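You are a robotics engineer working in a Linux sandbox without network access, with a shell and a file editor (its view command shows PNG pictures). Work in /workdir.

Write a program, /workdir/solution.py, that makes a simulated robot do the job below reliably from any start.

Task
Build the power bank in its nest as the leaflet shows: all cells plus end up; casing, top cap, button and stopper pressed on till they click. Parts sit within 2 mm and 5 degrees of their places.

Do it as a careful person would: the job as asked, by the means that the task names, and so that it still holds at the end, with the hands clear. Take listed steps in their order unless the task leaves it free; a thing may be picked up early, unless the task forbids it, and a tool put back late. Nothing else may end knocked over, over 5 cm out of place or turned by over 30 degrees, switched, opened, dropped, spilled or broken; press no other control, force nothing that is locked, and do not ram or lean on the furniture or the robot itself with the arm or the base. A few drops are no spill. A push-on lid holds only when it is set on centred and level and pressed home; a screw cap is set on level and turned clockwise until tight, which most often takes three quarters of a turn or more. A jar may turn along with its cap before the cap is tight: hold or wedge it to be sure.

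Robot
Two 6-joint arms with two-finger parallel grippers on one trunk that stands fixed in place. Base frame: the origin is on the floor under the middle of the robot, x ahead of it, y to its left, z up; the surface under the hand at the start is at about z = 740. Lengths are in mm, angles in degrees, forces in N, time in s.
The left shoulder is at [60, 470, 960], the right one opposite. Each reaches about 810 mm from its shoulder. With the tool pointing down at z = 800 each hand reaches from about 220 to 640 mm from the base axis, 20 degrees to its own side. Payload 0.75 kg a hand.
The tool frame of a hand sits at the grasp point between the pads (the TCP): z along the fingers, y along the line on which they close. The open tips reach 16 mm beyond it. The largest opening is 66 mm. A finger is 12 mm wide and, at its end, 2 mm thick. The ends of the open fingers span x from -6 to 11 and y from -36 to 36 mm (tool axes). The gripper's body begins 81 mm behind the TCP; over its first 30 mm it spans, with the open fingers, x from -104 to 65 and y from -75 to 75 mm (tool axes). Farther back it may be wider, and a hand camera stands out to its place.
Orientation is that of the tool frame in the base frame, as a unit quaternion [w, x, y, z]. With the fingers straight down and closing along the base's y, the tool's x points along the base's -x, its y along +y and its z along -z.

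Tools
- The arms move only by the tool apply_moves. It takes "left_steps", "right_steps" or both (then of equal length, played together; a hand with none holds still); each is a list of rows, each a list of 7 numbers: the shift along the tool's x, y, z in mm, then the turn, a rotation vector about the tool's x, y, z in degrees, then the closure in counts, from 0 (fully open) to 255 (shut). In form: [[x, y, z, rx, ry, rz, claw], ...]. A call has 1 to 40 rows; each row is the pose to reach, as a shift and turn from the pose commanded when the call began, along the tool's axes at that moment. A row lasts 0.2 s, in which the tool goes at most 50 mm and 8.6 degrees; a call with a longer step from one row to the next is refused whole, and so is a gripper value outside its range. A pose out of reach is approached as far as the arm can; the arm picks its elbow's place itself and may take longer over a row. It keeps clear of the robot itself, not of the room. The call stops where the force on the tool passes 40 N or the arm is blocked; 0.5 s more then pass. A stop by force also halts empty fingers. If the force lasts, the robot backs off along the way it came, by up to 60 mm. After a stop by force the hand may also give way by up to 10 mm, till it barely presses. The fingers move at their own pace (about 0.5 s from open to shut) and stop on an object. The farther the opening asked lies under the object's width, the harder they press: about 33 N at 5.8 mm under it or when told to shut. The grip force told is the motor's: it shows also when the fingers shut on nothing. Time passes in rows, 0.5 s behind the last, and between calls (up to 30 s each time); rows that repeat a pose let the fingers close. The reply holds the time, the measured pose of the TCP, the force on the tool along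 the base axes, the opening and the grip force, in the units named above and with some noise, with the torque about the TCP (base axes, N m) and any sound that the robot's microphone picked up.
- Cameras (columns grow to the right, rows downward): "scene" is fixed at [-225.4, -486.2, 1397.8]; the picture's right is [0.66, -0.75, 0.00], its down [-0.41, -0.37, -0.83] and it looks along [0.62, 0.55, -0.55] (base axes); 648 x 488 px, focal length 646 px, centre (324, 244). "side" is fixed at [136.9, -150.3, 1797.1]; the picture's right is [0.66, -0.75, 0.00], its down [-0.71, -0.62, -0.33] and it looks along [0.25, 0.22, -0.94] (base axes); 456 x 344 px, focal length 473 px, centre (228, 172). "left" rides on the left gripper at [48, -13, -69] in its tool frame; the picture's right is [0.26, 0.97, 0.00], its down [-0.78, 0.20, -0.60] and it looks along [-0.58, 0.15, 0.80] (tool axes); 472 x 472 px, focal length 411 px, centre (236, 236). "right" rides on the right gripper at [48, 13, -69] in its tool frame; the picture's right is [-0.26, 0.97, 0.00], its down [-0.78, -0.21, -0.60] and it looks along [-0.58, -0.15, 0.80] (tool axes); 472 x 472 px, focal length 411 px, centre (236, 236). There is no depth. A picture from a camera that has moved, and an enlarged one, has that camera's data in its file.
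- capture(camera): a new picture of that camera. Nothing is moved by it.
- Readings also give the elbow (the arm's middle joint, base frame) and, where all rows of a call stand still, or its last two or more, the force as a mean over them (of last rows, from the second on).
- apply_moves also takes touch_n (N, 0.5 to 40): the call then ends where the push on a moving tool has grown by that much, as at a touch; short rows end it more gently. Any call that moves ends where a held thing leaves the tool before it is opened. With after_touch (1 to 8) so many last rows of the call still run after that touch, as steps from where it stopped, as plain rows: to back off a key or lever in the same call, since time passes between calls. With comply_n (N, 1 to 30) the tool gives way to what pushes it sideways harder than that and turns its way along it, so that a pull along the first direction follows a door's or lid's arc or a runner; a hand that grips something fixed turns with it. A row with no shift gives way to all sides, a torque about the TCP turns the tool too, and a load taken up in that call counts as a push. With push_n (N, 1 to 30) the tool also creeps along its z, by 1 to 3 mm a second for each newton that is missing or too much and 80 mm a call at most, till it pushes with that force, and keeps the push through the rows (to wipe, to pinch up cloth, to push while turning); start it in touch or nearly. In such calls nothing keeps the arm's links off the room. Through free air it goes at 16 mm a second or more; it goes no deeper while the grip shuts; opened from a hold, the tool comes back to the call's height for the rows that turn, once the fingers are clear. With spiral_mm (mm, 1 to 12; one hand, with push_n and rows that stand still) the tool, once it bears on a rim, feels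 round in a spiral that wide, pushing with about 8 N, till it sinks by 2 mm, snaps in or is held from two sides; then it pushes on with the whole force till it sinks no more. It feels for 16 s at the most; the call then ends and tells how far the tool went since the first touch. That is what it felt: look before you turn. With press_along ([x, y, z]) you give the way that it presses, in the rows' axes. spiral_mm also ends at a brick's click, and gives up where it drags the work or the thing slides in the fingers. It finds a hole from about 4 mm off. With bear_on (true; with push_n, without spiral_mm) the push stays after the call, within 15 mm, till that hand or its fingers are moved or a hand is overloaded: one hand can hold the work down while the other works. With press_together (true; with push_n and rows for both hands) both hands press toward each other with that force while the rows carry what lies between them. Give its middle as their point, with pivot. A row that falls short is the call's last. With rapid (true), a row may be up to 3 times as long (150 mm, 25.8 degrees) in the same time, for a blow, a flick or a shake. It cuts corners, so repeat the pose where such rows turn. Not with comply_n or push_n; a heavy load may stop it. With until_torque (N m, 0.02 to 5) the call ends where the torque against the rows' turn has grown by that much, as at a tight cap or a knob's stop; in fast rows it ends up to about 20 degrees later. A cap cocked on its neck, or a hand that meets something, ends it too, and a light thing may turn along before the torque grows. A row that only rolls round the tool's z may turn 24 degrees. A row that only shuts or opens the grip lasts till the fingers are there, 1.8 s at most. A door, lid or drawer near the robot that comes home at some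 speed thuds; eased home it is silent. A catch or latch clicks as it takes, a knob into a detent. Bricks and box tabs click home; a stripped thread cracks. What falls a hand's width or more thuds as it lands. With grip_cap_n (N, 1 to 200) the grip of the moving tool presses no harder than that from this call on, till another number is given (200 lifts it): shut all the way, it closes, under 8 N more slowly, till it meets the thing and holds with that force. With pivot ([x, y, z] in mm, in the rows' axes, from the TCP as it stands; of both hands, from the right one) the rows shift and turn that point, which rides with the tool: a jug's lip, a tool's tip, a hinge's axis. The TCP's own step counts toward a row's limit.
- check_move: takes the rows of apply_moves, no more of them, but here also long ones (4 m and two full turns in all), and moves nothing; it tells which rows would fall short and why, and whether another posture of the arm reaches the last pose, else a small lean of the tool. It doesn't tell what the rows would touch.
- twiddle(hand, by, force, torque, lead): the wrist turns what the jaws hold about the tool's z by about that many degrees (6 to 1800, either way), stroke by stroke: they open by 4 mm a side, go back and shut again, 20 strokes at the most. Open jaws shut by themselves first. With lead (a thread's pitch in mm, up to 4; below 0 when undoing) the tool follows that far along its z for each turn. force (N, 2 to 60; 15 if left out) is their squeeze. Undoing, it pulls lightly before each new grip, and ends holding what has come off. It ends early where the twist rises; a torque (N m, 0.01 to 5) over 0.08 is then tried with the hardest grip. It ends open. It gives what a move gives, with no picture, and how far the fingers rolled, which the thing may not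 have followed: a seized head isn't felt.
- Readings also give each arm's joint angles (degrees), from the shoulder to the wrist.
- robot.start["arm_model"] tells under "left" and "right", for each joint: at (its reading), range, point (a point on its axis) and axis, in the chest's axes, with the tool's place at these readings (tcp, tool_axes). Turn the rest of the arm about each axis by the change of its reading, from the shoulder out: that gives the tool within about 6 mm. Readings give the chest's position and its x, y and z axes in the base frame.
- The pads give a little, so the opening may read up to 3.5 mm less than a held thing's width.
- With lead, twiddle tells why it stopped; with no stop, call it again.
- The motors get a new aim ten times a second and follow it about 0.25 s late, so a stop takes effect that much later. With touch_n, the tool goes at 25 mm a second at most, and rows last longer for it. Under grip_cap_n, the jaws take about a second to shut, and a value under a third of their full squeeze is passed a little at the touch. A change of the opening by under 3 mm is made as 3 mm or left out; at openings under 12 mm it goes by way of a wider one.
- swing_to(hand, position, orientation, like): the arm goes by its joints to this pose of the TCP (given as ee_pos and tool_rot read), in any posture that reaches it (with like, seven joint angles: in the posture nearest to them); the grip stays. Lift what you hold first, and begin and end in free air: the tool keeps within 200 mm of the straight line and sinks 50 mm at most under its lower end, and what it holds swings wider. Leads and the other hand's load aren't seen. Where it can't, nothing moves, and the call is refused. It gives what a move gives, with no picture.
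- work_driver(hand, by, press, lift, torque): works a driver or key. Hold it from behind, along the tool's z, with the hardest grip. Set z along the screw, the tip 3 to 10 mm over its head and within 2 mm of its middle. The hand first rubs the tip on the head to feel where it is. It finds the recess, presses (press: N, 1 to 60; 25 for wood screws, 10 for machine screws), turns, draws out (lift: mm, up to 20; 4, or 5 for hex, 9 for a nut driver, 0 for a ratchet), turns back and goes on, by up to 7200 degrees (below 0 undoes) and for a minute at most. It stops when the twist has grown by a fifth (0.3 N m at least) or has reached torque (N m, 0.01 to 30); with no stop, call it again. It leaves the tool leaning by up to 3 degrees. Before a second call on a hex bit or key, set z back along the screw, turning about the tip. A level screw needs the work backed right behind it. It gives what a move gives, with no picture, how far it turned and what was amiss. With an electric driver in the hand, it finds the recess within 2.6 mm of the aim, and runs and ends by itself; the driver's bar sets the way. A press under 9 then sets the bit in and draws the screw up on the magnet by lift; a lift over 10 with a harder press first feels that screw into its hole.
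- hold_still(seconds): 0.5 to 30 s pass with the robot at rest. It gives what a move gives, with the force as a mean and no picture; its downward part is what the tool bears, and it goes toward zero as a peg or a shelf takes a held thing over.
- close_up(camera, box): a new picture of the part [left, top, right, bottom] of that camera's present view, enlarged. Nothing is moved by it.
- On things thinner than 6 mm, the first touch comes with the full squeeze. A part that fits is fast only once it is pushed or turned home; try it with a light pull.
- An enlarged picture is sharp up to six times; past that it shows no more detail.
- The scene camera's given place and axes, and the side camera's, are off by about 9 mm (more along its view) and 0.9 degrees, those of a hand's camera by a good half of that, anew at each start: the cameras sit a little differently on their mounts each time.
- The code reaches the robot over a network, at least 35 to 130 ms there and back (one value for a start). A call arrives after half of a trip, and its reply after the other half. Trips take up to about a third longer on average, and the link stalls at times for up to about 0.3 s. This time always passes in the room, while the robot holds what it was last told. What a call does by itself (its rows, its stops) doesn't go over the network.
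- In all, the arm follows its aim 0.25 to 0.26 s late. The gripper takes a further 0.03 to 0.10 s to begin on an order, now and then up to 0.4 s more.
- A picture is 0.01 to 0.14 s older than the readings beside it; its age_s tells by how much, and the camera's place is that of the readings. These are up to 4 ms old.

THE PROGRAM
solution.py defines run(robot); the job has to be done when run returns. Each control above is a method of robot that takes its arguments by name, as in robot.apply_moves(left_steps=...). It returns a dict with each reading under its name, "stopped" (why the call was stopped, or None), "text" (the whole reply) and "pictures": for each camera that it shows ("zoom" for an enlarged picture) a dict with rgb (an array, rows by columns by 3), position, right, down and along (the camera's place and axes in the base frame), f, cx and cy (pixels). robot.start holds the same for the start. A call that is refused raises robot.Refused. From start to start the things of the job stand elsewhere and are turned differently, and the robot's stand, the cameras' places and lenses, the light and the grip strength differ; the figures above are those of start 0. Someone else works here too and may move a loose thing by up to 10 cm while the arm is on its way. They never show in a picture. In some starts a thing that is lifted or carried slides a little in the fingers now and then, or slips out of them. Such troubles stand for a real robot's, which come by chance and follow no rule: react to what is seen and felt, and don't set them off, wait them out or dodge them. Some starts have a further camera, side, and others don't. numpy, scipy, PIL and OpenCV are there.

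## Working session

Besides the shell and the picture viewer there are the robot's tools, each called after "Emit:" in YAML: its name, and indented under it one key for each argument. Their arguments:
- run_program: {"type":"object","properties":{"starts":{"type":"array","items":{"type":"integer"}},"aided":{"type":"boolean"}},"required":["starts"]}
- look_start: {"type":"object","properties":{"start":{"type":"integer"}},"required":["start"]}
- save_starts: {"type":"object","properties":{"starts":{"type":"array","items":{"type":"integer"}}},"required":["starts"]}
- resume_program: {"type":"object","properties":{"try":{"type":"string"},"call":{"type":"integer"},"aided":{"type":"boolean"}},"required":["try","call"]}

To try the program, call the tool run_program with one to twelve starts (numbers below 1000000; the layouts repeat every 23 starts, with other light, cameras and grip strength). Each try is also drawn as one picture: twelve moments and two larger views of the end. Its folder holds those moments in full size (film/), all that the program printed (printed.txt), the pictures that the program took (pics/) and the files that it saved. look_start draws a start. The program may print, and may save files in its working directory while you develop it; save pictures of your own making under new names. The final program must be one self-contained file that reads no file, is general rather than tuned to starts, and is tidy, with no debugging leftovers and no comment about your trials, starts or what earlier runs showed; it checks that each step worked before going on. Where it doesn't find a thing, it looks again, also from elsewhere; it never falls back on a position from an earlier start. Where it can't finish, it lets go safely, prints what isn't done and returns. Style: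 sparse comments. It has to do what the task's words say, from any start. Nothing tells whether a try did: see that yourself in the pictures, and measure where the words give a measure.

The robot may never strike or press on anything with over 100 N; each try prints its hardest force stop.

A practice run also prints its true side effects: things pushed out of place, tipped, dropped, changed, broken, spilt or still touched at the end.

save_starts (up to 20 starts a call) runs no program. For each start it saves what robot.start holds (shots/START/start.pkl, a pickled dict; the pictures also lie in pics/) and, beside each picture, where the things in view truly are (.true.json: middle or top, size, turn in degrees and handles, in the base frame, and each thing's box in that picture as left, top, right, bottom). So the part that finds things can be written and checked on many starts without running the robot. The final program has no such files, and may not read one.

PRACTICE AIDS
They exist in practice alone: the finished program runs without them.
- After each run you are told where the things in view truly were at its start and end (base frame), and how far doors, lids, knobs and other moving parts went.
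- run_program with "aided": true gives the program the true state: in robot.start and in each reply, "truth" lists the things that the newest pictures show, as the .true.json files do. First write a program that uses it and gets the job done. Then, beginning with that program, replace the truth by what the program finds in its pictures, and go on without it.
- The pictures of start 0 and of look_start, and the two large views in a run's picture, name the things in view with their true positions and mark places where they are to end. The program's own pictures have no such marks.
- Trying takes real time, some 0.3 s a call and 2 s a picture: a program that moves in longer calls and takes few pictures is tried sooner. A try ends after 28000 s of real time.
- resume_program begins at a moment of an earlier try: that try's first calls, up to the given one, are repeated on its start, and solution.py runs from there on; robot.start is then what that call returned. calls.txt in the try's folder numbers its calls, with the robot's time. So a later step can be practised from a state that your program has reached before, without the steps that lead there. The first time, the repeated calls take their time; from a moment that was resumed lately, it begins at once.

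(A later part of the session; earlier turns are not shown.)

```bash
cd /workdir; cat src/h_find.py
```

```text
# ---------------------------------------------------------------- finding things

HUES = {'red': (-12, 10, 0.5), 'orange': (12, 32, 0.55), 'yellow': (35, 58, 0.5), 'green': (105, 162, 0.4),
        'blue': (213, 240, 0.42), 'purple': (255, 305, 0.3)}
TABLE_TONE = np.array([102.0, 127, 142])
NEST_PAINT = {'black': 'base', 'grey': 'base', 'green': 'green', 'yellow': 'yellow'}


class Shot(View):
    """A hand camera's picture, whose pose follows the arm's calibration."""

    def __init__(self, picture, arm):
        super().__init__(picture)
        self.arm, self.q, self.width, self.masks = arm, arm.q, arm.width, {}
        self.place()
        some = self.soft[::4, ::4]
        h, s, v = cv2.split(cv2.cvtColor(some / 255, cv2.COLOR_RGB2HSV))
        table = (h > 180) & (h < 225) & (s > 0.18) & (s < 0.5) & (v > 0.3)
        if table.sum() > 300:
            arm.balance = TABLE_TONE / np.median(some[table], 0)
        self.balance = arm.balance.astype(np.float32)

    def place(self):
        self.T = self.arm.tool(self.q) @ self.arm.lens()

    def fingers(self):
        return [(mesh, self.arm.tool(self.q) @ pose((0, side * self.width / 2, 0))) for side, mesh in FINGERS.items()]

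    def mask(self, colour):
        if not self.masks:
            rgb = self.soft * self.balance
            h, s, v = cv2.split(cv2.cvtColor(rgb / 255, cv2.COLOR_RGB2HSV))
            found = {name: ((h - lo) % 360 < hi - lo) & (s > least) & (v > 0.12) for name, (lo, hi, least) in HUES.items()}
            logs = np.log((rgb + 2) / (TABLE_TONE + 2).astype(np.float32))
            light, warmth = logs[..., 1], logs[..., 0] - logs[..., 2]
            found['black'] = (light < -0.45) & (((s < 0.25) & (warmth > 0.15)) | (light < -1.3))
            found['grey'] = (light > -0.6) & (light < 0.3) & (s < 0.2) & (warmth > 0.2) & (warmth + 0.3 * light < 0.46)
            found['bright'] = (light > 0) & (s < 0.2) & (warmth > 0.2)
            found['dark'] = (light < -0.5) & (s < 0.45)
            found['not table'] = (np.abs(warmth) > 0.2) | (light < -0.9)
            self.masks = {name: m.astype(np.uint8) for name, m in found.items()}
        return self.masks[colour]

    def cover(self, bodies, paint=None, margin=2):
        """Where in the picture the bodies, or their faces of one paint, should show."""
        image = np.zeros(self.size[::-1], np.uint8)
        for mesh, T in bodies:
            tri = apply(inv(self.T) @ T, mesh.tri)
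            front = (np.sum(np.cross(tri[:, 1], tri[:, 2]) * tri[:, 0], 1) < 0) & (tri[:, :, 2].min(1) > 3)
            corners = np.rint(self.pixels(tri) - 0.5).astype(np.int32)
            for k in np.argsort(mesh.tri[:, :, 2].mean(1)):
                if front[k]:
                    cv2.fillConvexPoly(image, corners[k], int(paint in (None, list(PAINT)[mesh.paint[k]])))
        return cv2.dilate(image, np.ones((2 * margin + 1,) * 2, np.uint8))

    def clear(self):
        """The pixels that look down at the table past the fingers."""
        u = np.stack(np.meshgrid(*(np.linspace(0, n, 30) for n in self.size)), -1)
        steep = cv2.resize((unit(self.rays(u)) @ -self.T[2, :3]).astype(np.float32), tuple(self.size)) > 0.45
        return steep.astype(np.uint8) * (1 - self.cover(self.fingers(), margin=8))


def nest_guesses(shot):
    """Poses of the nest that would explain a green or yellow stripe in the picture."""
    for colour, end in (('green', 1), ('yellow', -1)):
        for contour in cv2.findContours(shot.mask(colour), cv2.RETR_EXTERNAL, cv2.CHAIN_APPROX_NONE)[0]:
            if len(contour) < 30:
                continue
            (x, y), sides, turn = cv2.minAreaRect(shot.on_plane(contour[:, 0] + 0.5, TABLE + 6)[:, :2].astype(np.float32))
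            if 33 < max(sides) < 56 and 4 < min(sides) < 12.5:
                R = about(2, (turn + 90 * (sides[1] > sides[0])) % 180 - 180)
                yield pose((x, y, TABLE + 10) - R @ (30 * end, -25.9, 0), R)


ALONE = np.eye(4)


def sight_nest(shot, nest=None):
    """The best fit of the nest in one shot, or None."""
    tries = [(T, spread((4, 4, 10), 2.5)) for T in nest_guesses(shot)
             if (norm(gap(T, nest.T)[:2]) < 70 if nest else 300 < T[0, 3] < 750 and abs(T[1, 3]) < 450)]
    if nest:
        tries.append((nest.T, view_doubt(shot, nest.T[:3, 3]) + spread(1, 0.3)))
    fits = [Fit([shot], [(SHAPES['nest'], ALONE)], T, cov, rounds=5) for T, cov in tries]
    return max((fit for fit in fits if fit.score > 0.42 and fit.points > 120), key=lambda fit: fit.score, default=None)


def levelled(T, z):
    return pose((*T[:2, 3], z), about(2, np.degrees(np.arctan2(T[1, 0], T[0, 0]))))


GRID, ORIGIN, EXTENT = 2.0, np.array([180.0, -640.0]), (370, 650)
GRID_POINTS = ORIGIN + GRID * np.stack(np.indices(EXTENT), -1)


def cell_of(X):
    """Row and column of points in the maps of the table."""
    at = np.clip(np.rint((X[..., :2] - ORIGIN) / GRID).astype(int), 0, np.array(EXTENT) - 1)
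    return at[..., 0], at[..., 1]


class Evidence:
    """Maps of how much of a colour the shots show at some height over the table."""

    def __init__(self, shots, nest, furniture=(), built=()):
        self.shots, self.nest, self.furniture, self.built, self.colour = shots, nest, furniture, built, None

    def at(self, colour, z):
        if colour != self.colour:
            self.colour, self.layers, self.maps = colour, [], {}
            for shot in self.shots:
                valid, mask = shot.clear, shot.mask(colour)
                if colour == 'grey':
                    mask = mask | shot.mask('bright') * (1 - shot.cover([thing.body() for thing in self.furniture], margin=3))
                if colour in NEST_PAINT:
                    valid = valid * (1 - shot.cover([self.nest.body()], NEST_PAINT[colour]))
                valid = valid * (1 - shot.cover([t.body() for t in self.built if KINDS[t.kind].colour == colour], margin=4))
                self.layers.append(np.dstack([mask * valid, valid]) * np.uint8(255))
        z = 2 * round(z / 2)
        if z not in self.maps:
            plane = np.array([[0, GRID, ORIGIN[0]], [GRID, 0, ORIGIN[1]], [0, 0, z], [0, 0, 1]])
            total = np.zeros(EXTENT + (2,), np.float32)
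            for shot, layer in zip(self.shots, self.layers):
                K = np.array([[shot.f, 0, shot.centre[0] - 0.5], [0, shot.f, shot.centre[1] - 0.5], [0, 0, 1]])
                total += cv2.warpPerspective(layer, K @ (inv(shot.T) @ plane)[:3], EXTENT[::-1],
                                             flags=cv2.WARP_INVERSE_MAP | cv2.INTER_LINEAR)
            self.maps[z] = total[..., 0] / (total[..., 1] + 40), total[..., 1] / 255
        return self.maps[z]

    def search(self, colour, slices, yaws, allowed, most, least, ring=0.5, holes=1):
        """Peaks (score, x, y, yaw) of how well level slices (z, outline) lie in the colour, with little of it round them."""
        rows, columns = np.nonzero(allowed & (self.at(colour, slices[0][0])[0] > least))
        if not len(rows):
            return []
        half = int(max(norm(points).max() for _, points in slices) / GRID) + 6
        window = np.s_[max(rows.min() - half - 8, 0):rows.max() + half + 8,
                       max(columns.min() - half - 8, 0):columns.max() + half + 8]
        maps = [cv2.morphologyEx(self.at(colour, z)[0][window], cv2.MORPH_CLOSE, np.ones((holes, holes))) for z, _ in slices]
        scores = []
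        for yaw in yaws:
            each = []
            for shown, (_, points) in zip(maps, slices):
                inner = np.zeros((2 * half + 1,) * 2, np.uint8)
                corners = (points @ about(2, yaw)[:2, :2].T)[:, ::-1] / GRID + half
                cv2.fillConvexPoly(inner, np.rint(corners * 16).astype(np.int32), 1, shift=4)
                outer = cv2.dilate(inner, np.ones((7, 7), np.uint8)) - inner
                inner = cv2.erode(inner, np.ones((3, 3), np.uint8)) if inner.sum() > 60 else inner
                kernel = (inner / inner.sum() - ring * outer / outer.sum()).astype(np.float32)
                each.append(cv2.filter2D(shown, -1, kernel))
            scores.append(0.5 * (np.min(each, 0) + np.mean(each, 0)))
        best, which = np.max(scores, 0) * allowed[window], np.argmax(scores, 0)
        peaks = []
        for _ in range(most):
            i, j = np.unravel_index(np.argmax(best), best.shape)
            if best[i, j] < least:
                break
            peaks.append((best[i, j], *(ORIGIN + GRID * np.array([i + window[0].start, j + window[1].start])), yaws[which[i, j]]))
            cv2.circle(best, (int(j), int(i)), max(half - 6, 12) * 2 // 3, 0, -1)
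        return peaks


def region(x0, x1, y0, y1):
    allowed = np.zeros(EXTENT, bool)
    (i0, i1), (j0, j1) = cell_of(np.array([[x0, y0], [x1, y1]]))
    allowed[i0:i1, j0:j1] = True
    return allowed


def find_furniture(evidence):
    """The mats on either side of the nest, and the leaflet and the box behind it."""
    x, y = evidence.nest.T[:2, 3]
    things = []
    for kind, z, length, width, area in (
            ('cell mat', 6, 205, 290, (-140, 40, -340, -140)), ('narrow mat', 6, 150, 290, (-140, 40, 130, 360)),
            ('leaflet', 0, 420, 20, (110, 200, -110, 110)), ('box', 0, 150, 20, (150, 270, -480, -280))):
        slices = [(TABLE + z, outline(length, width, 0)[:, :2])]
        for _, px, py, yaw in evidence.search('not table', slices, np.arange(-114, -65, 1.5),
                                              region(*np.add(area, (x, x, y, y))), 1, 0.3, ring=0.8):
            things.append(Thing(kind, pose((px, py, TABLE), about(2, yaw))))
    return things


def height_map(bodies, floor=TABLE):
    heights = np.full(EXTENT, floor, np.float32)
    for mesh, T in bodies:
        X = apply(T, mesh.skin)
        np.maximum.at(heights, cell_of(X), X[:, 2].astype(np.float32))
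    return heights


def resting(mesh, R, x, y, ground):
    """The pose with rotation R, the middle over (x, y) and the lowest point on the ground."""
    middle = R @ (mesh.lo + mesh.hi) / 2
    return pose((x - middle[0], y - middle[1], ground - (mesh.tri @ R[2]).min()), R)


def apart(kind, A, B):
    """The angle between two rotations of a part, twins counted as the same."""
    if KINDS[kind].is_round:
        return angle(A[:, 2], B[:, 2])
    return min(norm(rotvec(A @ twin @ B.T)) for twin in KINDS[kind].twins)


def best_shots(shots, mesh, T, most):
    """The shots that show most of a body, and that from near."""
    X = apply(T, mesh.skin[::len(mesh.skin) // 40])
    worth = []
    for shot in shots:
        Xc = apply(inv(shot.T), X)
        u = shot.pixels(Xc)
        shown = shot.inside(u, 2) & (Xc[:, 2] > 20)
        share = shot.clear[u[shown, 1].astype(int), u[shown, 0].astype(int)].sum() / len(X)
        worth.append(share ** 2 / Xc[:, 2].mean() if share > 0.25 else 0)
    return [shots[k] for k in np.argsort(worth)[::-1][:most] if worth[k] > 0]


def fit_part(shots, mesh, T, cov, others=(), **options):
    """A fit about the body's middle, so that doubt about its turn does not move it."""
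    M = centred(mesh)
    fit = Fit(shots, [(mesh, inv(M))], T @ M, cov, others, **options)
    fit.T = fit.T @ inv(M)
    return fit


def slices_of(mesh, rest, floor):
    """Level outlines of a resting part: its top face, or two cuts through a tall one."""
    X = apply(resting(mesh, rest, 500, 0, floor), mesh.skin)
    heights = height_map([(mesh, resting(mesh, rest, 500, 0, floor))], 0)
    tall = X[:, 2].max() - floor
    cuts = [(floor + tall * k, tall / 8) for k in (0.3, 0.85)] if tall > 35 else [(np.median(heights[heights > 0]), 99)]
    return [(z, cv2.convexHull((X[np.abs(X[:, 2] - z) < reach, :2] - (500, 0)).astype(np.float32))[:, 0]) for z, reach in cuts]


def find_parts(evidence, kinds, allowed, ground, raised=0):
    """Candidates (worth, thing) for the kinds of part, lying so much raised over the ground."""
    hiding = [thing.body() for thing in [*evidence.furniture, *evidence.built] if thing.kind in ('nest', 'cell mat', *KINDS)]
    level, found = np.median(ground[allowed]) + (6 if raised else 2), []
    for name in sorted(kinds, key=lambda name: KINDS[name].colour):
        kind, mesh = KINDS[name], SHAPES[name]
        is_long = mesh.hi[0] > 45
        looks = [(rest, likely, kind.colour, slices_of(mesh, rest, level + raised)) for rest, likely in kind.rests]
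        if name == 'casing':
            # Standing on the bare table it mirrors that, and only its mouth shows.
            looks.append((UPRIGHT, 1.0, 'dark', [(level + 80, outline(108, 26, 0)[:, :2])]))
        for rest, likely, colour, slices in looks:
            yaws = np.arange(0, 360 if 0.1 < abs(rest[2, 2]) < 0.9 else 180, 30 if max(mesh.hi) < 20 else 7.5)
            if apart(name, rest, about(2, 90) @ rest) < 1:
                yaws = [0]
            for match, x, y, yaw in evidence.search(colour, slices, yaws, allowed, kind.count + 5, 0.3,
                                                    holes=7 if is_long and name != 'casing' else 1):
                R, turn = about(2, yaw) @ rest, (1, 1, 3) if name == 'casing' and rest is UPRIGHT else (7, 3, 3)
                cov = spread((4, 2.5, 3), turn, about(2, yaw)) if is_long else spread(2.5, 7)
                for R in [R, HALF_TURN @ R][:1 + (apart(name, R, HALF_TURN @ R) > 179 and name != 'cell')]:
                    floor = np.median(ground[cell_of(apply(resting(mesh, R, x, y, 0), mesh.skin[::50]))])
                    T = resting(mesh, R, x, y, floor + max(raised, 1))
                    fit = fit_part(best_shots(evidence.shots, mesh, T, 4), mesh, T, cov, hiding, count=120, rounds=5)
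                    found.append((likely * fit.score * match, Thing(name, fit.T)))
    return found


def choose_parts(candidates, wanted, present=()):
    """The best candidates that do not take up the same room, as many of each kind as wanted."""
    chosen = []
    for worth, thing in sorted(candidates, key=lambda pair: -pair[0]):
        if worth > 0.13 and sum(t.kind == thing.kind for t in chosen) < wanted[thing.kind] and not any(
                KINDS[t.kind].colour == KINDS[thing.kind].colour and overlapping(t, thing) for t in [*chosen, *present]):
            chosen.append(thing)
    return chosen


def overlapping(a, b):
    for one, other in ((a, b), (b, a)):
        X = apply(inv(other.T) @ one.T, one.mesh.skin[::20])
        if np.all((X > other.mesh.lo - (0, 0, 4)) & (X < other.mesh.hi + (0, 0, 4)), 1).mean() > 0.2:
            return True
    return False


def work_area(evidence):
    """Where the parts of this job can lie: on the table, off the leaflet and the next station."""
    x, y = evidence.nest.T[:2, 3]
    other, seen = evidence.at('not table', TABLE)
    table = cv2.morphologyEx(((other < 0.2) & (seen > 0.5)).astype(np.uint8), cv2.MORPH_OPEN, np.ones((5, 5)))
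    table *= region(x - 300, x + 400, y - 485, y + 520)
    rows, columns = (np.flatnonzero(table.sum(axis) > 40) for axis in (1, 0))
    (x0, y0), (x1, y1) = ORIGIN + GRID * np.array([[rows[0], columns[0]], [rows[-1], columns[-1]]])
    behind = height_map([thing.body() for thing in evidence.furniture if thing.kind in ('leaflet', 'box')]) > TABLE + 20
    return region(x0 + 8, x1, y0, y1 - 8) & ~behind


def shows(shot, bodies, X):
    """Which of the points X no body or finger hides in a shot."""
    u, Xc = shot.project(X), apply(inv(shot.T), X)
    return shot.inside(u, 3) & (Xc[:, 2] > 10) & (cast(shot, [*bodies, *shot.fingers()], u)[0] > Xc[:, 2] - 1.5)


def brightness(shot, X):
    return tone(shot.sample(shot.project(X)).mean(-1))


def plus_sign(shots, cell, others):
    """Above 0 if the cell's ends look as its pose says (a ring round a nub at plus, a plain disc at minus), below if swapped."""
    votes = [(0, 0)]
    for shot, (T, sign) in itertools.product(shots, ((cell.T, 1), (cell.turned(OVER), -1))):
        rings = apply(T, [circle(d, 64.7, n=16) for d in (2, 5, 6.6, 7.9, 9.6, 11.2)])
        facing = unit(shot.T[:3, 3] - rings[0, 0]) @ T[:3, 2]
        shown = shows(shot, others, rings.reshape(-1, 3)).reshape(6, -1).all(0)
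        if facing > 0.35 and shown.sum() >= 6:
            tones = brightness(shot, rings[:, shown])
            contrast = np.ptp(np.median(tones - tones.mean(0), 1))
            votes.append((facing * shown.mean(), sign * (1 if contrast > 0.04 else -1)))
    return max(votes)[1]


def label_ink(shot, T):
    """How much print a casing at T shows where the large line of its label belongs."""
    x, z = np.meshgrid(np.arange(-36, 36, 0.5), np.arange(-22, 22, 0.5))
    X = apply(T, np.stack([x, np.full(x.shape, -14.2), 41 + z], -1))
    if unit(shot.T[:3, 3] - X[0, 0]) @ T[:3, 1] > -0.2:
        return 0.0
    tones = brightness(shot, X).astype(np.float32)
    ink = np.abs(cv2.GaussianBlur(tones, (0, 0), 1) - cv2.GaussianBlur(tones, (0, 0), 8))
    return ink[(np.abs(x) < 24) & (np.abs(z - 6) < 4.5)].mean() / np.median(ink[np.abs(z) > 15])


def outline_match(shot, thing, T, others, alike):
    """How well the thing at T covers just its colour in an enlarged shot; alike marks other things of that colour."""
    u = np.stack(np.meshgrid(*(np.linspace(1, n - 2, 70) for n in shot.size)), -1).reshape(-1, 2)
    at = tuple(u.astype(int).T[::-1])
    own = cast(shot, [(thing.mesh, T), *others, *shot.fingers()], u)[1] == 0
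    colour, counts = shot.mask(KINDS[thing.kind].colour)[at] > 0, alike[at] == 0
    return (own & colour & counts).sum() / max(((own | colour) & counts).sum(), 1)
```

```bash
cd /workdir; cat dev/lib.py dev/v.py dev/v2.py dev/seg.sh dev/st.py dev/sim.py dev/build.sh dev/crop.py; ls runs | tail -20; df -h /workdir | tail -1
```

```text
import glob,pickle,time,sys,os,json
for _f in sorted(glob.glob('/workdir/src/*.py')): exec(compile(open(_f).read(),_f,'exec'))
np.set_printoptions(precision=2,suppress=True,linewidth=200)
def load(n): return pickle.load(open('/workdir/tmp/'+n+'.pkl','rb'))
def overlay(view,bodies,others=(),sc=2,g=0.6,crop=True,pad=15,size=None):
    X,u,n,st=visible_edges(view,list(bodies),list(others),1500)
    im=np.ascontiguousarray(view.rgb[...,::-1]); im=(255*(im/255.)**g).astype(np.uint8)
    lo=np.zeros(2,int)
    if crop and len(u):
        lo=np.maximum(u.min(0)-pad,0).astype(int); hi=np.minimum(u.max(0)+pad,view.size).astype(int); im=im[lo[1]:hi[1],lo[0]:hi[0]]
    if size: sc=size/max(im.shape[:2])
    im=cv2.resize(im,None,fx=sc,fy=sc,interpolation=cv2.INTER_CUBIC)
    if len(u):
        o,s=edge_candidates(view,u,n,st,3); ok=(s*np.exp(-.5*(o/.8)**2)).max(1)>.3
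        for p,k in zip((u-lo)*sc,ok):
            x,y=int(p[0]),int(p[1]); im[max(y-1,0):y+1,max(x-1,0):x+1]=(0,255,0) if k else (0,0,255)
    return im
def label(im,t): cv2.putText(im,t,(3,12),0,.45,(0,255,255),1); return im
def sheet(ims,cols,out='/workdir/tmp/m1.png'):
    rows=[]
    for i in range(0,len(ims),cols):
        r=ims[i:i+cols]; h=max(a.shape[0] for a in r)
        rows.append(np.hstack([np.pad(a,((0,h-a.shape[0]+2),(0,2),(0,0))) for a in r]))
    w=max(a.shape[1] for a in rows)
    cv2.imwrite(out,np.vstack([np.pad(a,((0,0),(0,w-a.shape[1]),(0,0))) for a in rows]))
def rectify(view,T,z,xr,yr,s,grid=5,g=0.6):
    u=(np.arange(xr[0]*s,xr[1]*s)+.5)/s; v=(np.arange(yr[1]*s,yr[0]*s,-1)-.5)/s
    X=apply(T,np.stack(np.broadcast_arrays(u[None],v[:,None],z),-1))
    q=(view.project(X)-.5).astype(np.float32)
    im=cv2.remap(np.ascontiguousarray(view.rgb[...,::-1]),q[...,0],q[...,1],cv2.INTER_CUBIC); im=(255*(im/255.)**g).astype(np.uint8); o=im.copy()
    for a in range(int(np.ceil(xr[0]/grid))*grid,int(xr[1]),grid):
        x=int((a-xr[0])*s); cv2.line(o,(x,0),(x,9999),(0,0,255),1); [cv2.putText(k,str(a),(x+1,10),0,.35,(255,0,0),1) for k in(im,o)]
    for a in range(int(np.ceil(yr[0]/grid))*grid,int(yr[1]),grid):
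        x=int((yr[1]-a)*s); cv2.line(o,(0,x),(9999,x),(0,0,255),1); [cv2.putText(k,str(a),(0,x-1),0,.35,(255,0,0),1) for k in(im,o)]
    return cv2.addWeighted(im,.75,o,.25,0)
I4=np.eye(4)
def survey(s):
    f=glob.glob('/workdir/runs/01[678]_start%d/survey.pkl'%s)[0]
    st,P,L=pickle.load(open(f,'rb'))
    for p in P: p['pic']['rgb']=cv2.imdecode(p['pic']['rgb'],1)
    return st,P
def shots_of(s):
    st,P=survey(s); A=[Arm(n,st) for n in('left','right')]; S=[]
    for p in P:
        k=int(p['arm']=='right'); A[k].q=p['q'][k]; A[k].width=p['w']; S.append(Shot(p['pic'],A[k])); S[-1].tag=p['tag']
    T={}
    for p in P:
        for t in p['truth']: T[(t['name'],tuple(t['centre']))]=t
    return A,S,list(T.values())
KIND={'bottom cap':'bottom cap','green contact plate':'green plate','black cell holder':'black holder','round cell':'cell','orange cell holder':'orange holder','red contact plate':'red plate','control board':'board','outer casing':'casing','top cap':'top cap','power button':'button','dust stopper':'stopper'}
def calibrated(s,verbose=False):
    A,S,T=shots_of(s)
    F=[(sh,sight_nest(sh)) for sh in S[:12]]; F=[x for x in F if x[1]]
    nest=Thing('nest',levelled(max(F,key=lambda x:x[1].score)[1].T,750))
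    G=[Sighting(sh,nest,f) for sh,f in F]; anch={nest:(nest.T,spread((100,100,.2),(.05,.05,20)))}
    calibrate(A,G,anch); sc=[]
    for sh in S[12:]:
        sh.place(); f=sight_nest(sh,nest); sc.append(f.score if f else 0)
        if f: G.append(Sighting(sh,nest,f)); calibrate(A,G,anch)
    for sh in S: sh.place()
    if verbose: print(s,'nest',nest.T[:2,3],'sc',np.array(sc),'misfit',np.array([g.misfit for g in G]).round(0))
    return A,S,T,nest,G,anch
def cached(s):
    f='/workdir/tmp/cal%d.pkl'%s
    A,S,T=shots_of(s)
    if not os.path.exists(f):
        A2,_,_,nest,G,anch=calibrated(s); pickle.dump(([(a.error,a.doubt) for a in A2],nest.T,nest.cov),open(f,'wb'))
    E,NT,NC=pickle.load(open(f,'rb'))
    for a,e in zip(A,E): a.error,a.doubt=e
    for sh in S: sh.place()
    return A,S,T,Thing('nest',NT,NC)
def layout(s):
    A,S,T,nest=cached(s)
    D=[Thing(k,X) for k,X in pickle.load(open('/workdir/tmp/det%d.pkl'%s,'rb'))]
    F=[d for d in D if d.kind not in KINDS]; L=[d for d in D if d.kind in KINDS]
    for p in L:
        t=min([t for t in T if KIND.get(t['name'])==p.kind],key=lambda t:norm(p.middle()-t['centre']))
        if p.kind in('button','stopper'): p.T=resting(p.mesh,about(2,t['yaw'])@about(0,t['tilt']),*p.middle()[:2],t['foot_top_z'][0])
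        if p.kind=='casing':
            p.T=max((p.T@centred(p.mesh)@pose(R=R)@inv(centred(p.mesh)) for R in KINDS['casing'].twins),key=lambda X:-X[2,1]+X[2,2]+about(2,t['yaw'])[:,0]@X[:3,0])
        if p.kind in('green plate','red plate','board'): p.T=levelled(p.T,753); F.append(Thing('riser',p.T))
    return A,S,T,nest,F,L
def rec(run,call):
    d=pickle.load(open(glob.glob('/workdir/runs/%s*/shots/%04d.pkl'%(run,call))[0],'rb'))
    v=Shot.__new__(Shot); v.rgb=cv2.imdecode(d['rgb'],1); v.f,v.centre,v.T=d['f'],d['centre'],d['T']; v.size=np.array(v.rgb.shape[1::-1]); v.soft=cv2.GaussianBlur(v.rgb.astype(np.float32),(0,0),0.7)
    F=[(m,T) for a in d['fingers'] for m,T in zip(FINGERS.values(),a)]; v.fingers=lambda:F; v.d=d; v.masks={}; v.balance=np.ones(3,np.float32)
    v.all=[(k,T) for k,T in d['things']+d['load']]
    v.near=lambda kind,X=None:min((T for k,T in v.all if k==kind),key=lambda T:norm(T[:3,3]-(X if X is not None else [T2 for k2,T2 in v.all if k2=='nest'][0][:3,3])))
    v.others=lambda T0:[(SHAPES[k],T) for k,T in v.all if T is not T0 and k not in('leaflet','box','narrow mat','riser') and norm(T[:3,3]-T0[:3,3])<130]
    return v
def wire(view,bodies,others,box,sc,g=.55):
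    """magnified crop with thin model edges"""
    X,u,n,st=visible_edges(view,list(bodies),list(others),6000)
    x0,y0,x1,y1=map(int,box); im=np.ascontiguousarray(view.rgb[max(y0,0):y1,max(x0,0):x1,::-1]); im=cv2.resize((255*(im/255.)**g).astype(np.uint8),None,fx=sc,fy=sc,interpolation=cv2.INTER_CUBIC)
    for p in (u-(max(x0,0),max(y0,0)))*sc: cv2.circle(im,(int(p[0]),int(p[1])),1,(0,0,255),-1)
    return im
import sys; sys.path.insert(0,'/workdir/dev')
from lib import *
run=sys.argv[1]; kinds=sys.argv[2].split(','); calls=[int(c) for c in sys.argv[3].split(',')]; size=int(sys.argv[4]) if len(sys.argv)>4 else 480
ims=[]
for c in calls:
    v=rec(run,c); B=[(SHAPES[k],v.near(k)) for k in kinds]
    O=[(SHAPES[k],T) for k,T in v.all if k not in('leaflet','box','narrow mat','riser') and all(T is not b[1] for b in B) and norm(T[:3,3]-B[0][1][:3,3])<130]+v.fingers()
    ims.append(label(overlay(v,B,O,size=size,pad=25),'%d %s'%(c,v.d['arm'])))
sheet(ims,int(sys.argv[5]) if len(sys.argv)>5 else 2)
import sys; sys.path.insert(0,'/workdir/dev')
from lib import *
# overlay of everything near the nest
run=sys.argv[1]; calls=[int(c) for c in sys.argv[2].split(',')]; size=int(sys.argv[3]); ims=[]
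for c in calls:
    v=rec(run,c); N=v.near('nest'); 
    B=[(SHAPES[k],T) for k,T in v.all if k in (*KINDS,'nest') and norm((T[:3,3]-N[:3,3])[:2])<62]
    ims.append(label(overlay(v,B,v.fingers(),size=size,pad=25),'%d %s'%(c,v.d['arm'])))
sheet(ims,int(sys.argv[4]) if len(sys.argv)>4 else 2)
#!/bin/bash
# seg.sh RUN START FROM TO [all]
awk -v a=$3 -v b=$4 -v all=$5 '{n=$1; gsub(/[\[\]]/,"",n); if(n+0>=a && n+0<=b && (all!="" || $1 ~ /^\[/)) print}' /workdir/runs/$1_start$2/log.txt | sed 's/  */ /g' | cut -c1-${W:-170}
exec(open('/workdir/dev/lib.py').read())
import gzip
class _G(dict):
    pass
def restore(path):
    class U(pickle.Unpickler):
        def persistent_load(s,p): return {'c':lambda:globals()[p[1]],'r':lambda:None,'m':lambda:SHAPES[p[1]],'s':lambda:STEPS[p[1]],'z':lambda:None}[p[0]]()
    return U(gzip.open(path)).load()
# control-flow / planning test with ideal kinematics and no vision
exec(open('/workdir/dev/lib.py').read())
import traceback
s=int(sys.argv[1]); A,S,T,nest,F,L=layout(s); st=survey(s)[0]
ev=Evidence(S,nest); ev.furniture=[nest]+[f for f in F if f.kind not in('riser','nest')]; AREA=work_area(ev)
class R:
    class Refused(Exception): pass
    def __init__(s):
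        s.start=st; s.r=dict(st,text="",left_gripper_force=9,right_gripper_force=9); s.T={}; s.n=0; s.t=0; s.p=0
        for h in('left','right'):
            q=s.r[h+'_tool_rot']; s.T[h]=pose(s.r[h+'_ee_pos'],Rotation.from_quat(q[1:]+q[:1]).as_matrix())
    def put(s,h,T):
        s.T[h]=T; q=Rotation.from_matrix(T[:3,:3]).as_quat(); s.r[h+'_ee_pos']=list(T[:3,3]); s.r[h+'_tool_rot']=[q[3],*q[:3]]
        j=solve_joints(np.array([60,470 if h=='left' else -470,960.]),T); assert np.isfinite(j).all()
        s.r[h+'_joint angles']=list(np.insert(j*([-1,1,1,-1,1,-1] if h=='left' else 1),2,0))
    def swing_to(s,hand,position,orientation,like): s.put(hand,pose(position,Rotation.from_quat(np.roll(orientation,-1)).as_matrix())); return s.r
    def apply_moves(s,left_steps=None,right_steps=None,**kw):
        s.n+=1; s.r=dict(s.r,stopped=None); s.t+=.5+.2*len(left_steps or right_steps)
        for h,rows in(('left',left_steps),('right',right_steps)):
            if rows is None: continue
            rows=np.array(rows); assert 1<=len(rows)<=40 and np.isfinite(rows).all()
            Ts=np.r_[[np.eye(4)],pose(rows[:,:3],rot(rows[:,3:6]))]; D=inv(Ts[:-1])@Ts[1:]
            assert norm(D[:,:3,3]).max()<=50 and norm(rotvec(D[:,:3,:3])).max()<=8.6
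            s.put(h,s.T[h]@Ts[-1]); s.r[h+'_grip_width']=np.interp(rows[-1,6],CLAW_COUNTS[::-1],CLAW_WIDTHS[::-1]) or W[0]
        return s.r
    def capture(s,camera): s.p+=1; return s.r
    def close_up(s,camera,box): s.p+=1; return dict(s.r,pictures={'zoom':s.r['pictures'][camera]})
W=[0]
Arm.lead=lambda s,q,w:q+0; Arm.learn=lambda s,w:0
def fi(s,views,group,guess,cov,*a,**k): s.T,s.score,s.points=guess,.7,300
Fit.__init__=fi; plus_sign=lambda *a:1; label_ink=lambda *a:1
def bear(s,arm,T,p,f): s.clicks+=f>=15
Rig.bear=bear; Rig.rub=lambda *a:0
def sv(j):
    if j.nest: raise KeyboardInterrupt('resurvey')
    sh=j.sweep(); j.windows={x.arm:1-x.cover(x.fingers(),margin=4) for x in sh[:2]}; j.nest,j.area,j.loose=nest,AREA,L; j.furniture=[nest]+[f for f in F if f.kind!='nest']; j.fixed=height_map([t.body() for t in j.furniture])
Table.survey=sv
_e=Table.examine_small
def es(j,t): T=t.T; _e(j,t); t.T=T
Table.examine_small=es; outline_match=lambda *a:1
_p=Builder.pick; out=[]
def pk(j,l):
    W[0]=l.grasp.width; out.append('%s%s%s(%.0f)'%(l.thing.kind[:3]+l.thing.kind[-1],l.arm.name[0].upper(),'' if l.last else '*',l.cost)); _p(j,l)
Builder.pick=pk
_a=Builder.advance
def adv(j):
    try: _a(j)
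    except Exception as e:
        out.append('!'+repr(e)+str([f.name for f in traceback.extract_tb(e.__traceback__)][-4:]))
        if not isinstance(e,Trouble): traceback.print_exc(); raise KeyboardInterrupt
        if sum(o[0]=='!' for o in out)>3: raise KeyboardInterrupt
        raise
Builder.advance=adv
r=R(); t=time.process_time()
try: run(r)
except KeyboardInterrupt as e: out.append('ABORT')
print(s,' '.join(out),'| calls',r.n,'sim %.0f'%r.t,'pics',r.p,'cpu %.0f'%(time.process_time()-t))
#!/bin/bash
# build.sh [files...] -> solution.py
cd /workdir; cat "$@" > solution.py; python3 -m py_compile solution.py && wc -l solution.py
import sys; sys.path.insert(0,'/workdir/dev')
from lib import *
ims=[]
for a in sys.argv[1:]:
    run,c=a.split(':'); v=rec(run,int(c)); k,T=v.d['load'][0]
    u=v.project(apply(T,(0,0,64.7))); X=apply(T,[circle(d,64.7,n=16) for d in (2,5,6.6,7.9,9.6,11.2)])
    r=np.ptp(v.project(apply(T,circle(20,64.7)))).clip(0,70)*0+55
    ims.append(label(wire(v,[(SHAPES[k],T)],[],(u[0]-r,u[1]-r,u[0]+r,u[1]+r),3,1),a[-6:]))
    tones=brightness(v,X); print(a,np.median(tones-tones.mean(0),1),tones.mean())
sheet(ims,4)
023_start13
023_start3
024_start3
025_start3
026_start13
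026_start3
027_start3
028_start3
029_start13
029_start22
030_start13
031_start20
032_start23
032_start24
032_start28
032_start30
032_start32
032_start36
032_start40
032_start43
/dev/vda        252G  5.4G   76G   7% /
```

```bash
cd /workdir; for s in 23 24 28 30 32 36 40 43; do echo "== $s"; grep -E "BUILT|TROUBLE|ABANDON|SETTLE|DIP" runs/032_start$s/log.txt | head -150 | awk '/DIP/{d++;next} /SETTLE/{st++;next} {sub(/^\[[0-9]*\] /,""); gsub(/real.*/,""); gsub(/ in \[.*/,""); printf "%s d%d s%d; ", $0, d, st; d=0; st=0}' | sed 's/BUILT //g; s/TROUBLE //g; s/Trouble//g; s/sim //g' | cut -c1-1100; echo; done
```

```text
== 23
bottom cap 1 186  d1 s0; green plate 2 238  d1 s0; black holder 3 282  d2 s0; cell 4 324  d1 s0; cell 5 370  d1 s0; cell 6 408  d1 s0; cell 7 470  d1 s0; cell 8 548  d1 s0; orange holder 9 584  d1 s0; red plate 10 622  d1 s0; ('the board does not go in') d8 s0; ('the board does not go in') d8 s0; ABANDON d0 s0; board 11 896  d3 s0; ('the arm was stopped: stopped in row 2 (left hand): the force on the tool passed its limit at 46 N (the readings are from after the stop); the commanded pose is now the measured one') d0 s0; ('the arm was stopped: stopped in row 3 (left hand): the force on the tool passed its limit at 45 N (the readings are from after the stop); the commanded pose is now the measured one') d0 s0; ('the arm was stopped: stopped in row 2 (left hand): the force on the tool passed its limit at 40 N (the readings are from after the stop); the commanded pose is now the measured one') d0 s0; ('the arm was stopped: stopped in row 2 (left hand): the force on the tool passed its limit at 45 N (the readings are from after the stop); the commanded pose is now the measured one') d0 s0

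== 24
bottom cap 1 186  d1 s0; ('the green plate is not in its seat') d5 s4; Lost('the green plate is not where it was') d0 s0; Lost('the green plate is not where it was') d0 s0; Lost('the green plate is not where it was') d0 s0; Lost('the green plate is not where it was') d1 s0; Lost('the green plate is not where it was') d0 s0; Lost('the green plate is not where it was') d0 s0; Lost('no green plate is in sight') d0 s0; Lost('the green plate is not where it was') d1 s0; Lost('the green plate is not where it was') d0 s0; Lost('the green plate is not where it was') d1 s0; Lost('no green plate is in sight') d0 s0; 

== 28
Lost('the button is not where it was') d0 s0; Lost('the bottom cap is not where it was') d0 s0; bottom cap 1 280  d1 s0; green plate 2 326  d1 s0; black holder 3 415  d3 s0; ('the cell is upside down') d0 s0; cell 4 540  d1 s0; cell 5 587  d1 s0; cell 6 639  d1 s0; cell 7 681  d1 s0; cell 8 713  d1 s0; orange holder 9 772  d1 s0; red plate 10 818  d1 s0; ('the board does not go in') d8 s0; ABANDON d0 s0; ('the board does not go in') d9 s0; ABANDON d0 s0; ('the arm was stopped: stopped in row 2 (left hand): the held thing left the tool; the commanded pose is now the measured one') d1 s0; ABANDON d0 s0; Lost('the board is not where it was') d1 s0; board 11 1277  d2 s0; casing 12 1391  d3 s0; ('the top cap does not go in') d8 s0; ('the top cap does not go in') d8 s0; top cap 13 1953  d2 s0; button 14 2058  d2 s0; stopper 15 2106  d1 s0; 

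== 30
bottom cap 1 174  d1 s0; green plate 2 217  d1 s0; black holder 3 255  d1 s0; cell 4 293  d1 s0; cell 5 341  d1 s0; cell 6 395  d1 s0; cell 7 445  d1 s0; cell 8 520  d1 s0; orange holder 9 564  d1 s0; red plate 10 601  d1 s0; ('the board does not go in') d8 s0; ABANDON d0 s0; ('the nest cannot be watched') d1 s0; ('the nest cannot be watched') d0 s0; ('the nest cannot be watched') d1 s0; ('the nest cannot be watched') d0 s0; ('the nest cannot be watched') d1 s0; ('the nest cannot be watched') d0 s0; ('the nest cannot be watched') d1 s0; ('the nest cannot be watched') d0 s0; ('the nest cannot be watched') d1 s0; ('the nest cannot be watched') d0 s0; ('the nest cannot be watched') d1 s0; 

== 32
bottom cap 1 159  d1 s0; green plate 2 221  d2 s0; black holder 3 259  d1 s0; cell 4 306  d1 s0; cell 5 352  d1 s0; ('the cell is upside down') d0 s0; ABANDON d0 s0; cell 6 483  d1 s0; cell 7 546  d1 s0; cell 8 586  d1 s0; orange holder 9 642  d1 s0; red plate 10 726  d6 s0; ('the board does not go in') d8 s0; ABANDON d0 s0; Lost('the board is not where it was') d0 s0; Lost('the board is not where it was') d1 s0; Lost('the board is not where it was') d1 s0; Lost('the board is not where it was') d0 s0; Lost('the board is not where it was') d0 s0; Lost('the board is not where it was') d1 s0; Lost('the board is not where it was') d1 s0; Lost('the orange holder is not in its place') d1 s0; board 11 1280  d2 s0; Lost('the casing is not where it was') d0 s0; ('the casing is not seen in the hand') d0 s0; 

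== 36
bottom cap 1 156  d1 s0; green plate 2 204  d1 s0; black holder 3 248  d1 s0; cell 4 296  d1 s0; cell 5 338  d1 s0; cell 6 380  d1 s0; cell 7 438  d1 s0; ('the cell jams') d2 s0; Lost('the bottom cap is not in its place') d0 s0; Lost('the cell is not where it was') d0 s0; Lost('the cell is not where it was') d0 s0; Lost('the cell is not where it was') d0 s0; Lost('no bottom cap is in sight') d0 s0; Lost('no bottom cap is in sight') d0 s0; Lost('no bottom cap is in sight') d0 s0; Lost('the black holder is not where it was') d0 s0; Lost('no bottom cap is in sight') d0 s0; Lost('no bottom cap is in sight') d0 s0; Lost('no bottom cap is in sight') d0 s0; 

== 40
bottom cap 1 178  d1 s0; green plate 2 228  d1 s0; black holder 3 277  d1 s0; cell 4 321  d1 s0; cell 5 406  d1 s0; cell 6 455  d1 s0; cell 7 505  d1 s0; cell 8 559  d1 s0; orange holder 9 597  d1 s0; ('the red plate does not go in') d8 s0; ABANDON d0 s0; red plate 10 806  d3 s0; ('the board does not go in') d8 s0; ABANDON d0 s0; Lost('the board is not where it was') d1 s0; Lost('the board is not where it was') d0 s0; ('the arm was stopped: stopped in row 3 (left hand): the held thing left the tool; the commanded pose is now the measured one') d1 s0; Lost('the board has slipped out') d0 s0; Lost('the board is not where it was') d1 s0; Lost('the board is not where it was') d1 s0; Lost('the board is not where it was') d0 s0; Lost('no board is in sight') d0 s0; Lost('the board is not where it was') d1 s0; Lost('the board is not where it was') d1 s0; 

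== 43
```

```bash
cd /workdir; for s in 23 24 28 30 32 36 40; do echo "== $s"; awk '/PICK green/{p=1} /BUILT green/{print; exit} p' runs/032_start$s/log.txt | grep -E "PICK|LOOK|ENTERED|LOWERED|SEEN|SETTLE|BUILT|TROUBLE" | head -12 | sed 's/  */ /g' | cut -c1-150; done; head -c 600 runs/032_start28/calls.txt
```

```text
== 23
[89] PICK green plate left cost 2.6 last at [ 0. 0. -0.5] z [-0.26 0. -0.97] 35.7 35.7
[108] LOOK green plate h [14.8 15.3] off [[0.0, 0.1], [0.8, 0.8]]
[117] LOOK green plate h [3.9 4.2] off [[-3.6, -2.6], [-0.0, -0.0]]
[117] ENTERED green plate 7 [3.9 4.2] low 0.5
[125] LOWERED green plate [1. 0.5]
[130] SEEN green plate z [0.5 0.5 0.4 0.5] xy [[0.6, -0.5], [0.4, 0.2]] TRUE [440, 75, 755] yaw 90 tilt 0
[130] BUILT green plate 2 sim 238 real 298 cpu 27 mem 350
== 24
[105] PICK green plate left cost 2.6 last at [ 0. 0. -0.9] z [-0.17 0. -0.98] 35.7 35.7
[123] LOOK green plate h [12.5 12.8] off [[-0.5, -0.7], [-1.1, -1.1]]
[129] LOOK green plate h [4.6 4.9] off [[2.5, 1.9], [-1.9, -1.9]]
[129] ENTERED green plate 7 [4.6 4.9] low 1.6
[137] LOWERED green plate [3.3 3. ]
[142] SEEN green plate z [6. 6.1 6.1 6.2] xy [[-1.0, 1.5], [-0.8, 0.8]] TRUE [490, 75, 755] yaw 90 tilt 180
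[142] SETTLE green plate
[155] SEEN green plate z [6.5 6.5 6.6 6.6] xy [[1.1, 0.8], [1.3, 0.2]] TRUE [490, 75, 755] yaw 90 tilt 180
[155] SETTLE green plate
[169] SEEN green plate z [6.5 6.6 6.7 6.7] xy [[1.2, 0.7], [1.3, 0.1]] TRUE [490, 75, 755] yaw 90 tilt 180
[169] SETTLE green plate
[182] SEEN green plate z [6.4 6.4 6.5 6.5] xy [[1.5, 0.9], [1.6, 0.3]] TRUE [490, 75, 755] yaw 90 tilt 180
== 28
[151] PICK green plate left cost 2.6 last at [ 0. 0. -0.9] z [-0.17 0. -0.98] 35.7 35.7
[169] LOOK green plate h [11.5 11.8] off [[0.4, 0.3], [0.3, 0.3]]
[181] LOOK green plate h [3.2 3.4] off [[1.6, 2.3], [-0.4, -0.4]]
[181] ENTERED green plate 7 [3.2 3.4] low 2.0
[186] LOWERED green plate [3.3 3. ]
[191] SEEN green plate z [0.3 0.4 0.2 0.3] xy [[-0.3, -1.1], [-0.2, -1.4]] TRUE [490, 75, 755] yaw -90 tilt 0
[191] BUILT green plate 2 sim 326 real 427 cpu 49 mem 353
== 30
[87] PICK green plate left cost 2.5 last at [ 0. 0. -0.9] z [-0.17 0. -0.98] 35.7 35.7
[104] LOOK green plate h [14.7 14.1] off [[-1.3, -1.2], [-0.8, -0.8]]
[109] LOOK green plate h [3.4 3.3] off [[-0.1, 0.4], [0.0, 0.0]]
[109] ENTERED green plate 7 [3.4 3.3] low 2.9
[112] LOWERED green plate [3.3 3.2]
[117] SEEN green plate z [1. 0.8 0.7 0.5] xy [[-0.8, 0.1], [-0.8, 0.3]] TRUE [440, 125, 755] yaw -90 tilt 0
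[117] BUILT green plate 2 sim 217 real 289 cpu 30 mem 349
== 32
[92] PICK green plate left cost 3.4 last at [0. 0. 0.7] z [-0.5 0. -0.87] 35.7 35.7
[111] LOOK green plate h [15. 14.6] off [[-0.2, -0.2], [0.5, 0.5]]
[125] LOOK green plate h [6.6 6.5] off [[1.1, 1.1], [1.1, 1.1]]
[128] LOOK green plate h [10.8 10.6] off [[0.6, 0.6], [0.3, 0.3]]
[139] LOOK green plate h [4.1 4.7] off [[1.7, 2.2], [-0.1, -0.1]]
[139] ENTERED green plate 7 [4.1 4.7] low 3.1
[143] LOWERED green plate [2.9 3.5]
[148] SEEN green plate z [0.2 0.3 0.3 0.4] xy [[-1.1, -0.4], [-1.0, -0.6]] TRUE [490, -25, 755] yaw 90 tilt 0
[148] BUILT green plate 2 sim 221 real 306 cpu 26 mem 365
== 36
[83] PICK green plate left cost 3.4 last at [0. 0. 0.7] z [-0.5 0. -0.87] 35.7 35.7
[102] LOOK green plate h [16.7 16.9] off [[1.1, 0.9], [1.1, 1.1]]
[109] LOOK green plate h [4.6 3.9] off [[2.2, 1.1], [-0.7, -0.6]]
[109] ENTERED green plate 7 [4.6 3.9] low 2.9
[114] LOWERED green plate [3.8 3.7]
[119] SEEN green plate z [0.5 0.6 0.5 0.7] xy [[-0.1, 0.8], [-0.1, 0.6]] TRUE [490, -25, 755] yaw 90 tilt 0
[119] BUILT green plate 2 sim 204 real 281 cpu 25 mem 368
== 40
[94] PICK green plate left cost 2.6 last at [ 0. 0. -0.5] z [-0.26 0. -0.97] 35.7 35.7
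[112] LOOK green plate h [12.4 13. ] off [[-0.6, -0.6], [-0.4, -0.4]]
[117] LOOK green plate h [1.9 2. ] off [[-4.3, -4.0], [-1.0, -1.0]]
[117] ENTERED green plate 7 [1.9 2. ] low 0.0
[125] LOWERED green plate [1.1 0.9]
[130] SEEN green plate z [0.4 0.5 0. 0.2] xy [[-0.4, -0.5], [-0.6, 0.7]] TRUE [490, 125, 755] yaw 90 tilt 0
[130] BUILT green plate 2 sim 228 real 300 cpu 29 mem 352
1 0.8 s swing_to
2 1.7 s swing_to
3 4.5 s apply_moves
4 6.5 s apply_moves
5 6.6 s capture
6 6.8 s capture
7 8.8 s apply_moves
8 9.0 s capture
9 9.2 s capture
10 11.2 s apply_moves
11 11.3 s capture
12 11.5 s capture
13 13.8 s apply_moves
14 13.9 s capture
15 14.0 s capture
16 16.1 s apply_moves
17 16.2 s capture
18 16.4 s capture
19 18.5 s apply_moves
20 18.6 s capture
21 18.8 s capture
22 27.0 s apply_moves
23 27.1 s capture
24 33.2 s apply_moves
25 33.3 s capture
26 41.1 s apply_moves
27 41.3 s capture
28 44.1 s apply_moves
29 44.2 s capture
30 51.4 s apply_moves
31 51.5 s capture
32 55.8 s 
```

```bash
cd /workdir; W=200 dev/seg.sh 032 24 105 142 all; timeout 100 python3 dev/v2.py 032_start24 122,123,128,129,141,142 420 3
```

```text
[105] SEEN bottom cap z [ 0.4 -0.1 0.5 -0. ] xy [[-0.0, -0.2], [-0.0, -0.2]] TRUE [490, 75, 756] yaw -90 tilt 0
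[105] BUILT bottom cap 1 sim 186 real 247 cpu 26 mem 352
[105] PICK green plate left cost 2.6 last at [ 0. 0. -0.9] z [-0.17 0. -0.98] 35.7 35.7
 106 t191 r n19 [253.3, -429.8, 994.2] F [3.9, 1.1, 1.0] w 66.0 0.1 
 107 t198 l n32 [391.1, 413.9, 844.0] F [5.3, -1.5, -1.2] w 66.0 0.0 
[108] locate green plate s0.83 n588 moved [ 0.1 -0.2 0.7 0.9 -0.5 0.1] [383. 387.1 754.9] yaw -109.0 tilt 1.0 TRUE [382, 387, 754] yaw -109 tilt 0
 109 t200 l n6 [377.5, 378.7, 789.4] F [0.7, 1.6, 1.8] w 66.0 0.0 
 111 t201 l n1 [377.7, 378.7, 789.3] F [-1.7, 0.9, -0.3] w 36.0 0.1 
 112 t203 l n5 [378.0, 383.1, 767.1] F [1.4, -0.4, 2.2] w 36.0 0.1 
 113 t203 l n1 [379.3, 383.4, 766.8] F [-0.2, -0.8, 1.1] w 36.0 0.0 
 114 t205 l n1 [380.5, 383.7, 766.7] F [0.9, -0.1, -0.5] w 21.6 5.0 {'grip_cap_n': 5}
 115 t206 l n5 [381.6, 383.1, 790.8] F [-0.9, 1.6, -4.2] w 21.6 6.2 
[116] locate green plate s0.76 n512 moved [-0.1 -0.6 0.1 0.2 0.9 -0.3] [384.7 386.5 778.1] yaw -108.3 tilt 0.5 TRUE [384, 386, 779] yaw -108 tilt 0
 117 t215 l n37 [523.3, 83.2, 804.9] F [-1.5, 2.3, 2.4] w 21.6 5.4 
[118] locate green plate s0.68 n514 moved [-0. -0.1 0.2 -0. 0.4 -0. ] [521.8 75.5 790.8] yaw 90.1 tilt 9.1 TRUE [523, 75, 791] yaw 90 tilt 9
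[118] stack 2 bottom cap 1 s0.51 n161 [-0.1 0. -0.4 -0.1 -0.1 0.2]
[118] stack 1 bottom cap 1 s0.50 n174 [-0.1 0.4 -0.4 -0. -0.1 -0. ]
 119 t216 l n4 [491.1, 83.0, 801.4] F [8.9, -6.2, -2.2] w 21.6 5.2 
 120 t218 l n4 [490.2, 83.1, 791.3] F [2.1, -0.6, 2.1] w 21.6 4.8 
 121 t222 r n19 [318.6, 57.6, 868.6] F [-1.8, -3.6, 1.4] w 66.0 0.0 
[123] stack 2 bottom cap 1 s0.36 n424 [ 0.9 -0.4 -0.8 0. 0.2 -0.1]
[123] stack 1 bottom cap 1 s0.27 n379 [ 0. -0.1 -0.3 -0. -0.2 0. ]
[123] stack 1 bottom cap 2 s0.31 n430 [ 0.4 -0. -0.3 0.1 -0.4 0.2]
[123] locate green plate s0.47 n948 moved [ 0.1 0. 0.4 0.2 0.4 -0.3] [488.1 76.3 775.9] yaw 90.1 tilt 8.9 TRUE [489, 76, 776] yaw 90 tilt 9
[123] LOOK green plate h [12.5 12.8] off [[-0.5, -0.7], [-1.1, -1.1]]
 124 t224 l n3 [491.1, 81.4, 788.2] F [-1.5, 2.8, 1.9] w 21.6 5.2 
 125 t225 l n1 [490.7, 81.9, 786.4] F [6.6, -5.2, -1.7] w 21.6 5.4 
 126 t225 l n1 [490.1, 80.5, 787.1] F [4.9, -3.8, -0.8] w 21.6 5.2 
[126] DIP
 127 t227 l n4 [487.8, 81.9, 780.5] F [-4.6, 3.5, 2.4] w 21.6 5.4 
[129] stack 1 bottom cap 2 s0.29 n397 [-0.3 1. 0.4 0.4 -0. -0.6]
[129] locate green plate s0.39 n955 moved [-0.1 0. -0.2 1.7 0.3 -0.3] [486. 74.3 766.7] yaw 88.3 tilt 7.6 TRUE [487, 74, 767] yaw 88 tilt 7
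[129] LOOK green plate h [4.6 4.9] off [[2.5, 1.9], [-1.9, -1.9]]
[129] ENTERED green plate 7 [4.6 4.9] low 1.6
 130 t228 l n1 [488.3, 82.2, 780.1] F [5.3, -3.4, -0.8] w 21.6 5.4 
 131 t229 l n1 [488.8, 82.2, 779.8] F [4.5, -3.3, -0.4] w 21.6 5.3 
 132 t230 l n1 [487.5, 81.3, 778.4] F [2.5, -1.8, -0.6] w 21.6 5.3 
 133 t230 l n1 [488.0, 81.4, 778.2] F [4.0, -2.4, -0.9] w 21.6 5.5 
 134 t231 l n1 [488.8, 82.7, 777.2] F [0.0, 1.0, -0.5] w 21.6 5.1 
 135 t232 l n1 [489.1, 82.8, 777.0] F [3.7, -3.2, 1.3] w 21.6 5.2 
 136 t233 l n1 [489.0, 82.9, 777.0] F [-4.1, 2.3, -0.9] w 21.6 5.4 
 137 t234 l n1 [489.0, 83.0, 777.2] F [-4.7, 2.7, -0.6] w 21.6 4.8 
[137] LOWERED green plate [3.3 3. ]
 138 t234 l n1 [489.1, 82.9, 777.3] F [1.2, -1.1, -0.3] w 21.6 4.8 
 139 t236 l n1 [488.4, 82.9, 777.5] F [-5.4, 4.1, 0.2] w 35.7 0.0 
 140 t237 l n6 [488.9, 95.3, 816.4] F [6.5, -4.7, -2.6] w 35.7 0.0 
[142] SEEN green plate z [6. 6.1 6.1 6.2] xy [[-1.0, 1.5], [-0.8, 0.8]] TRUE [490, 75, 755] yaw 90 tilt 180
[142] SETTLE green plate
```

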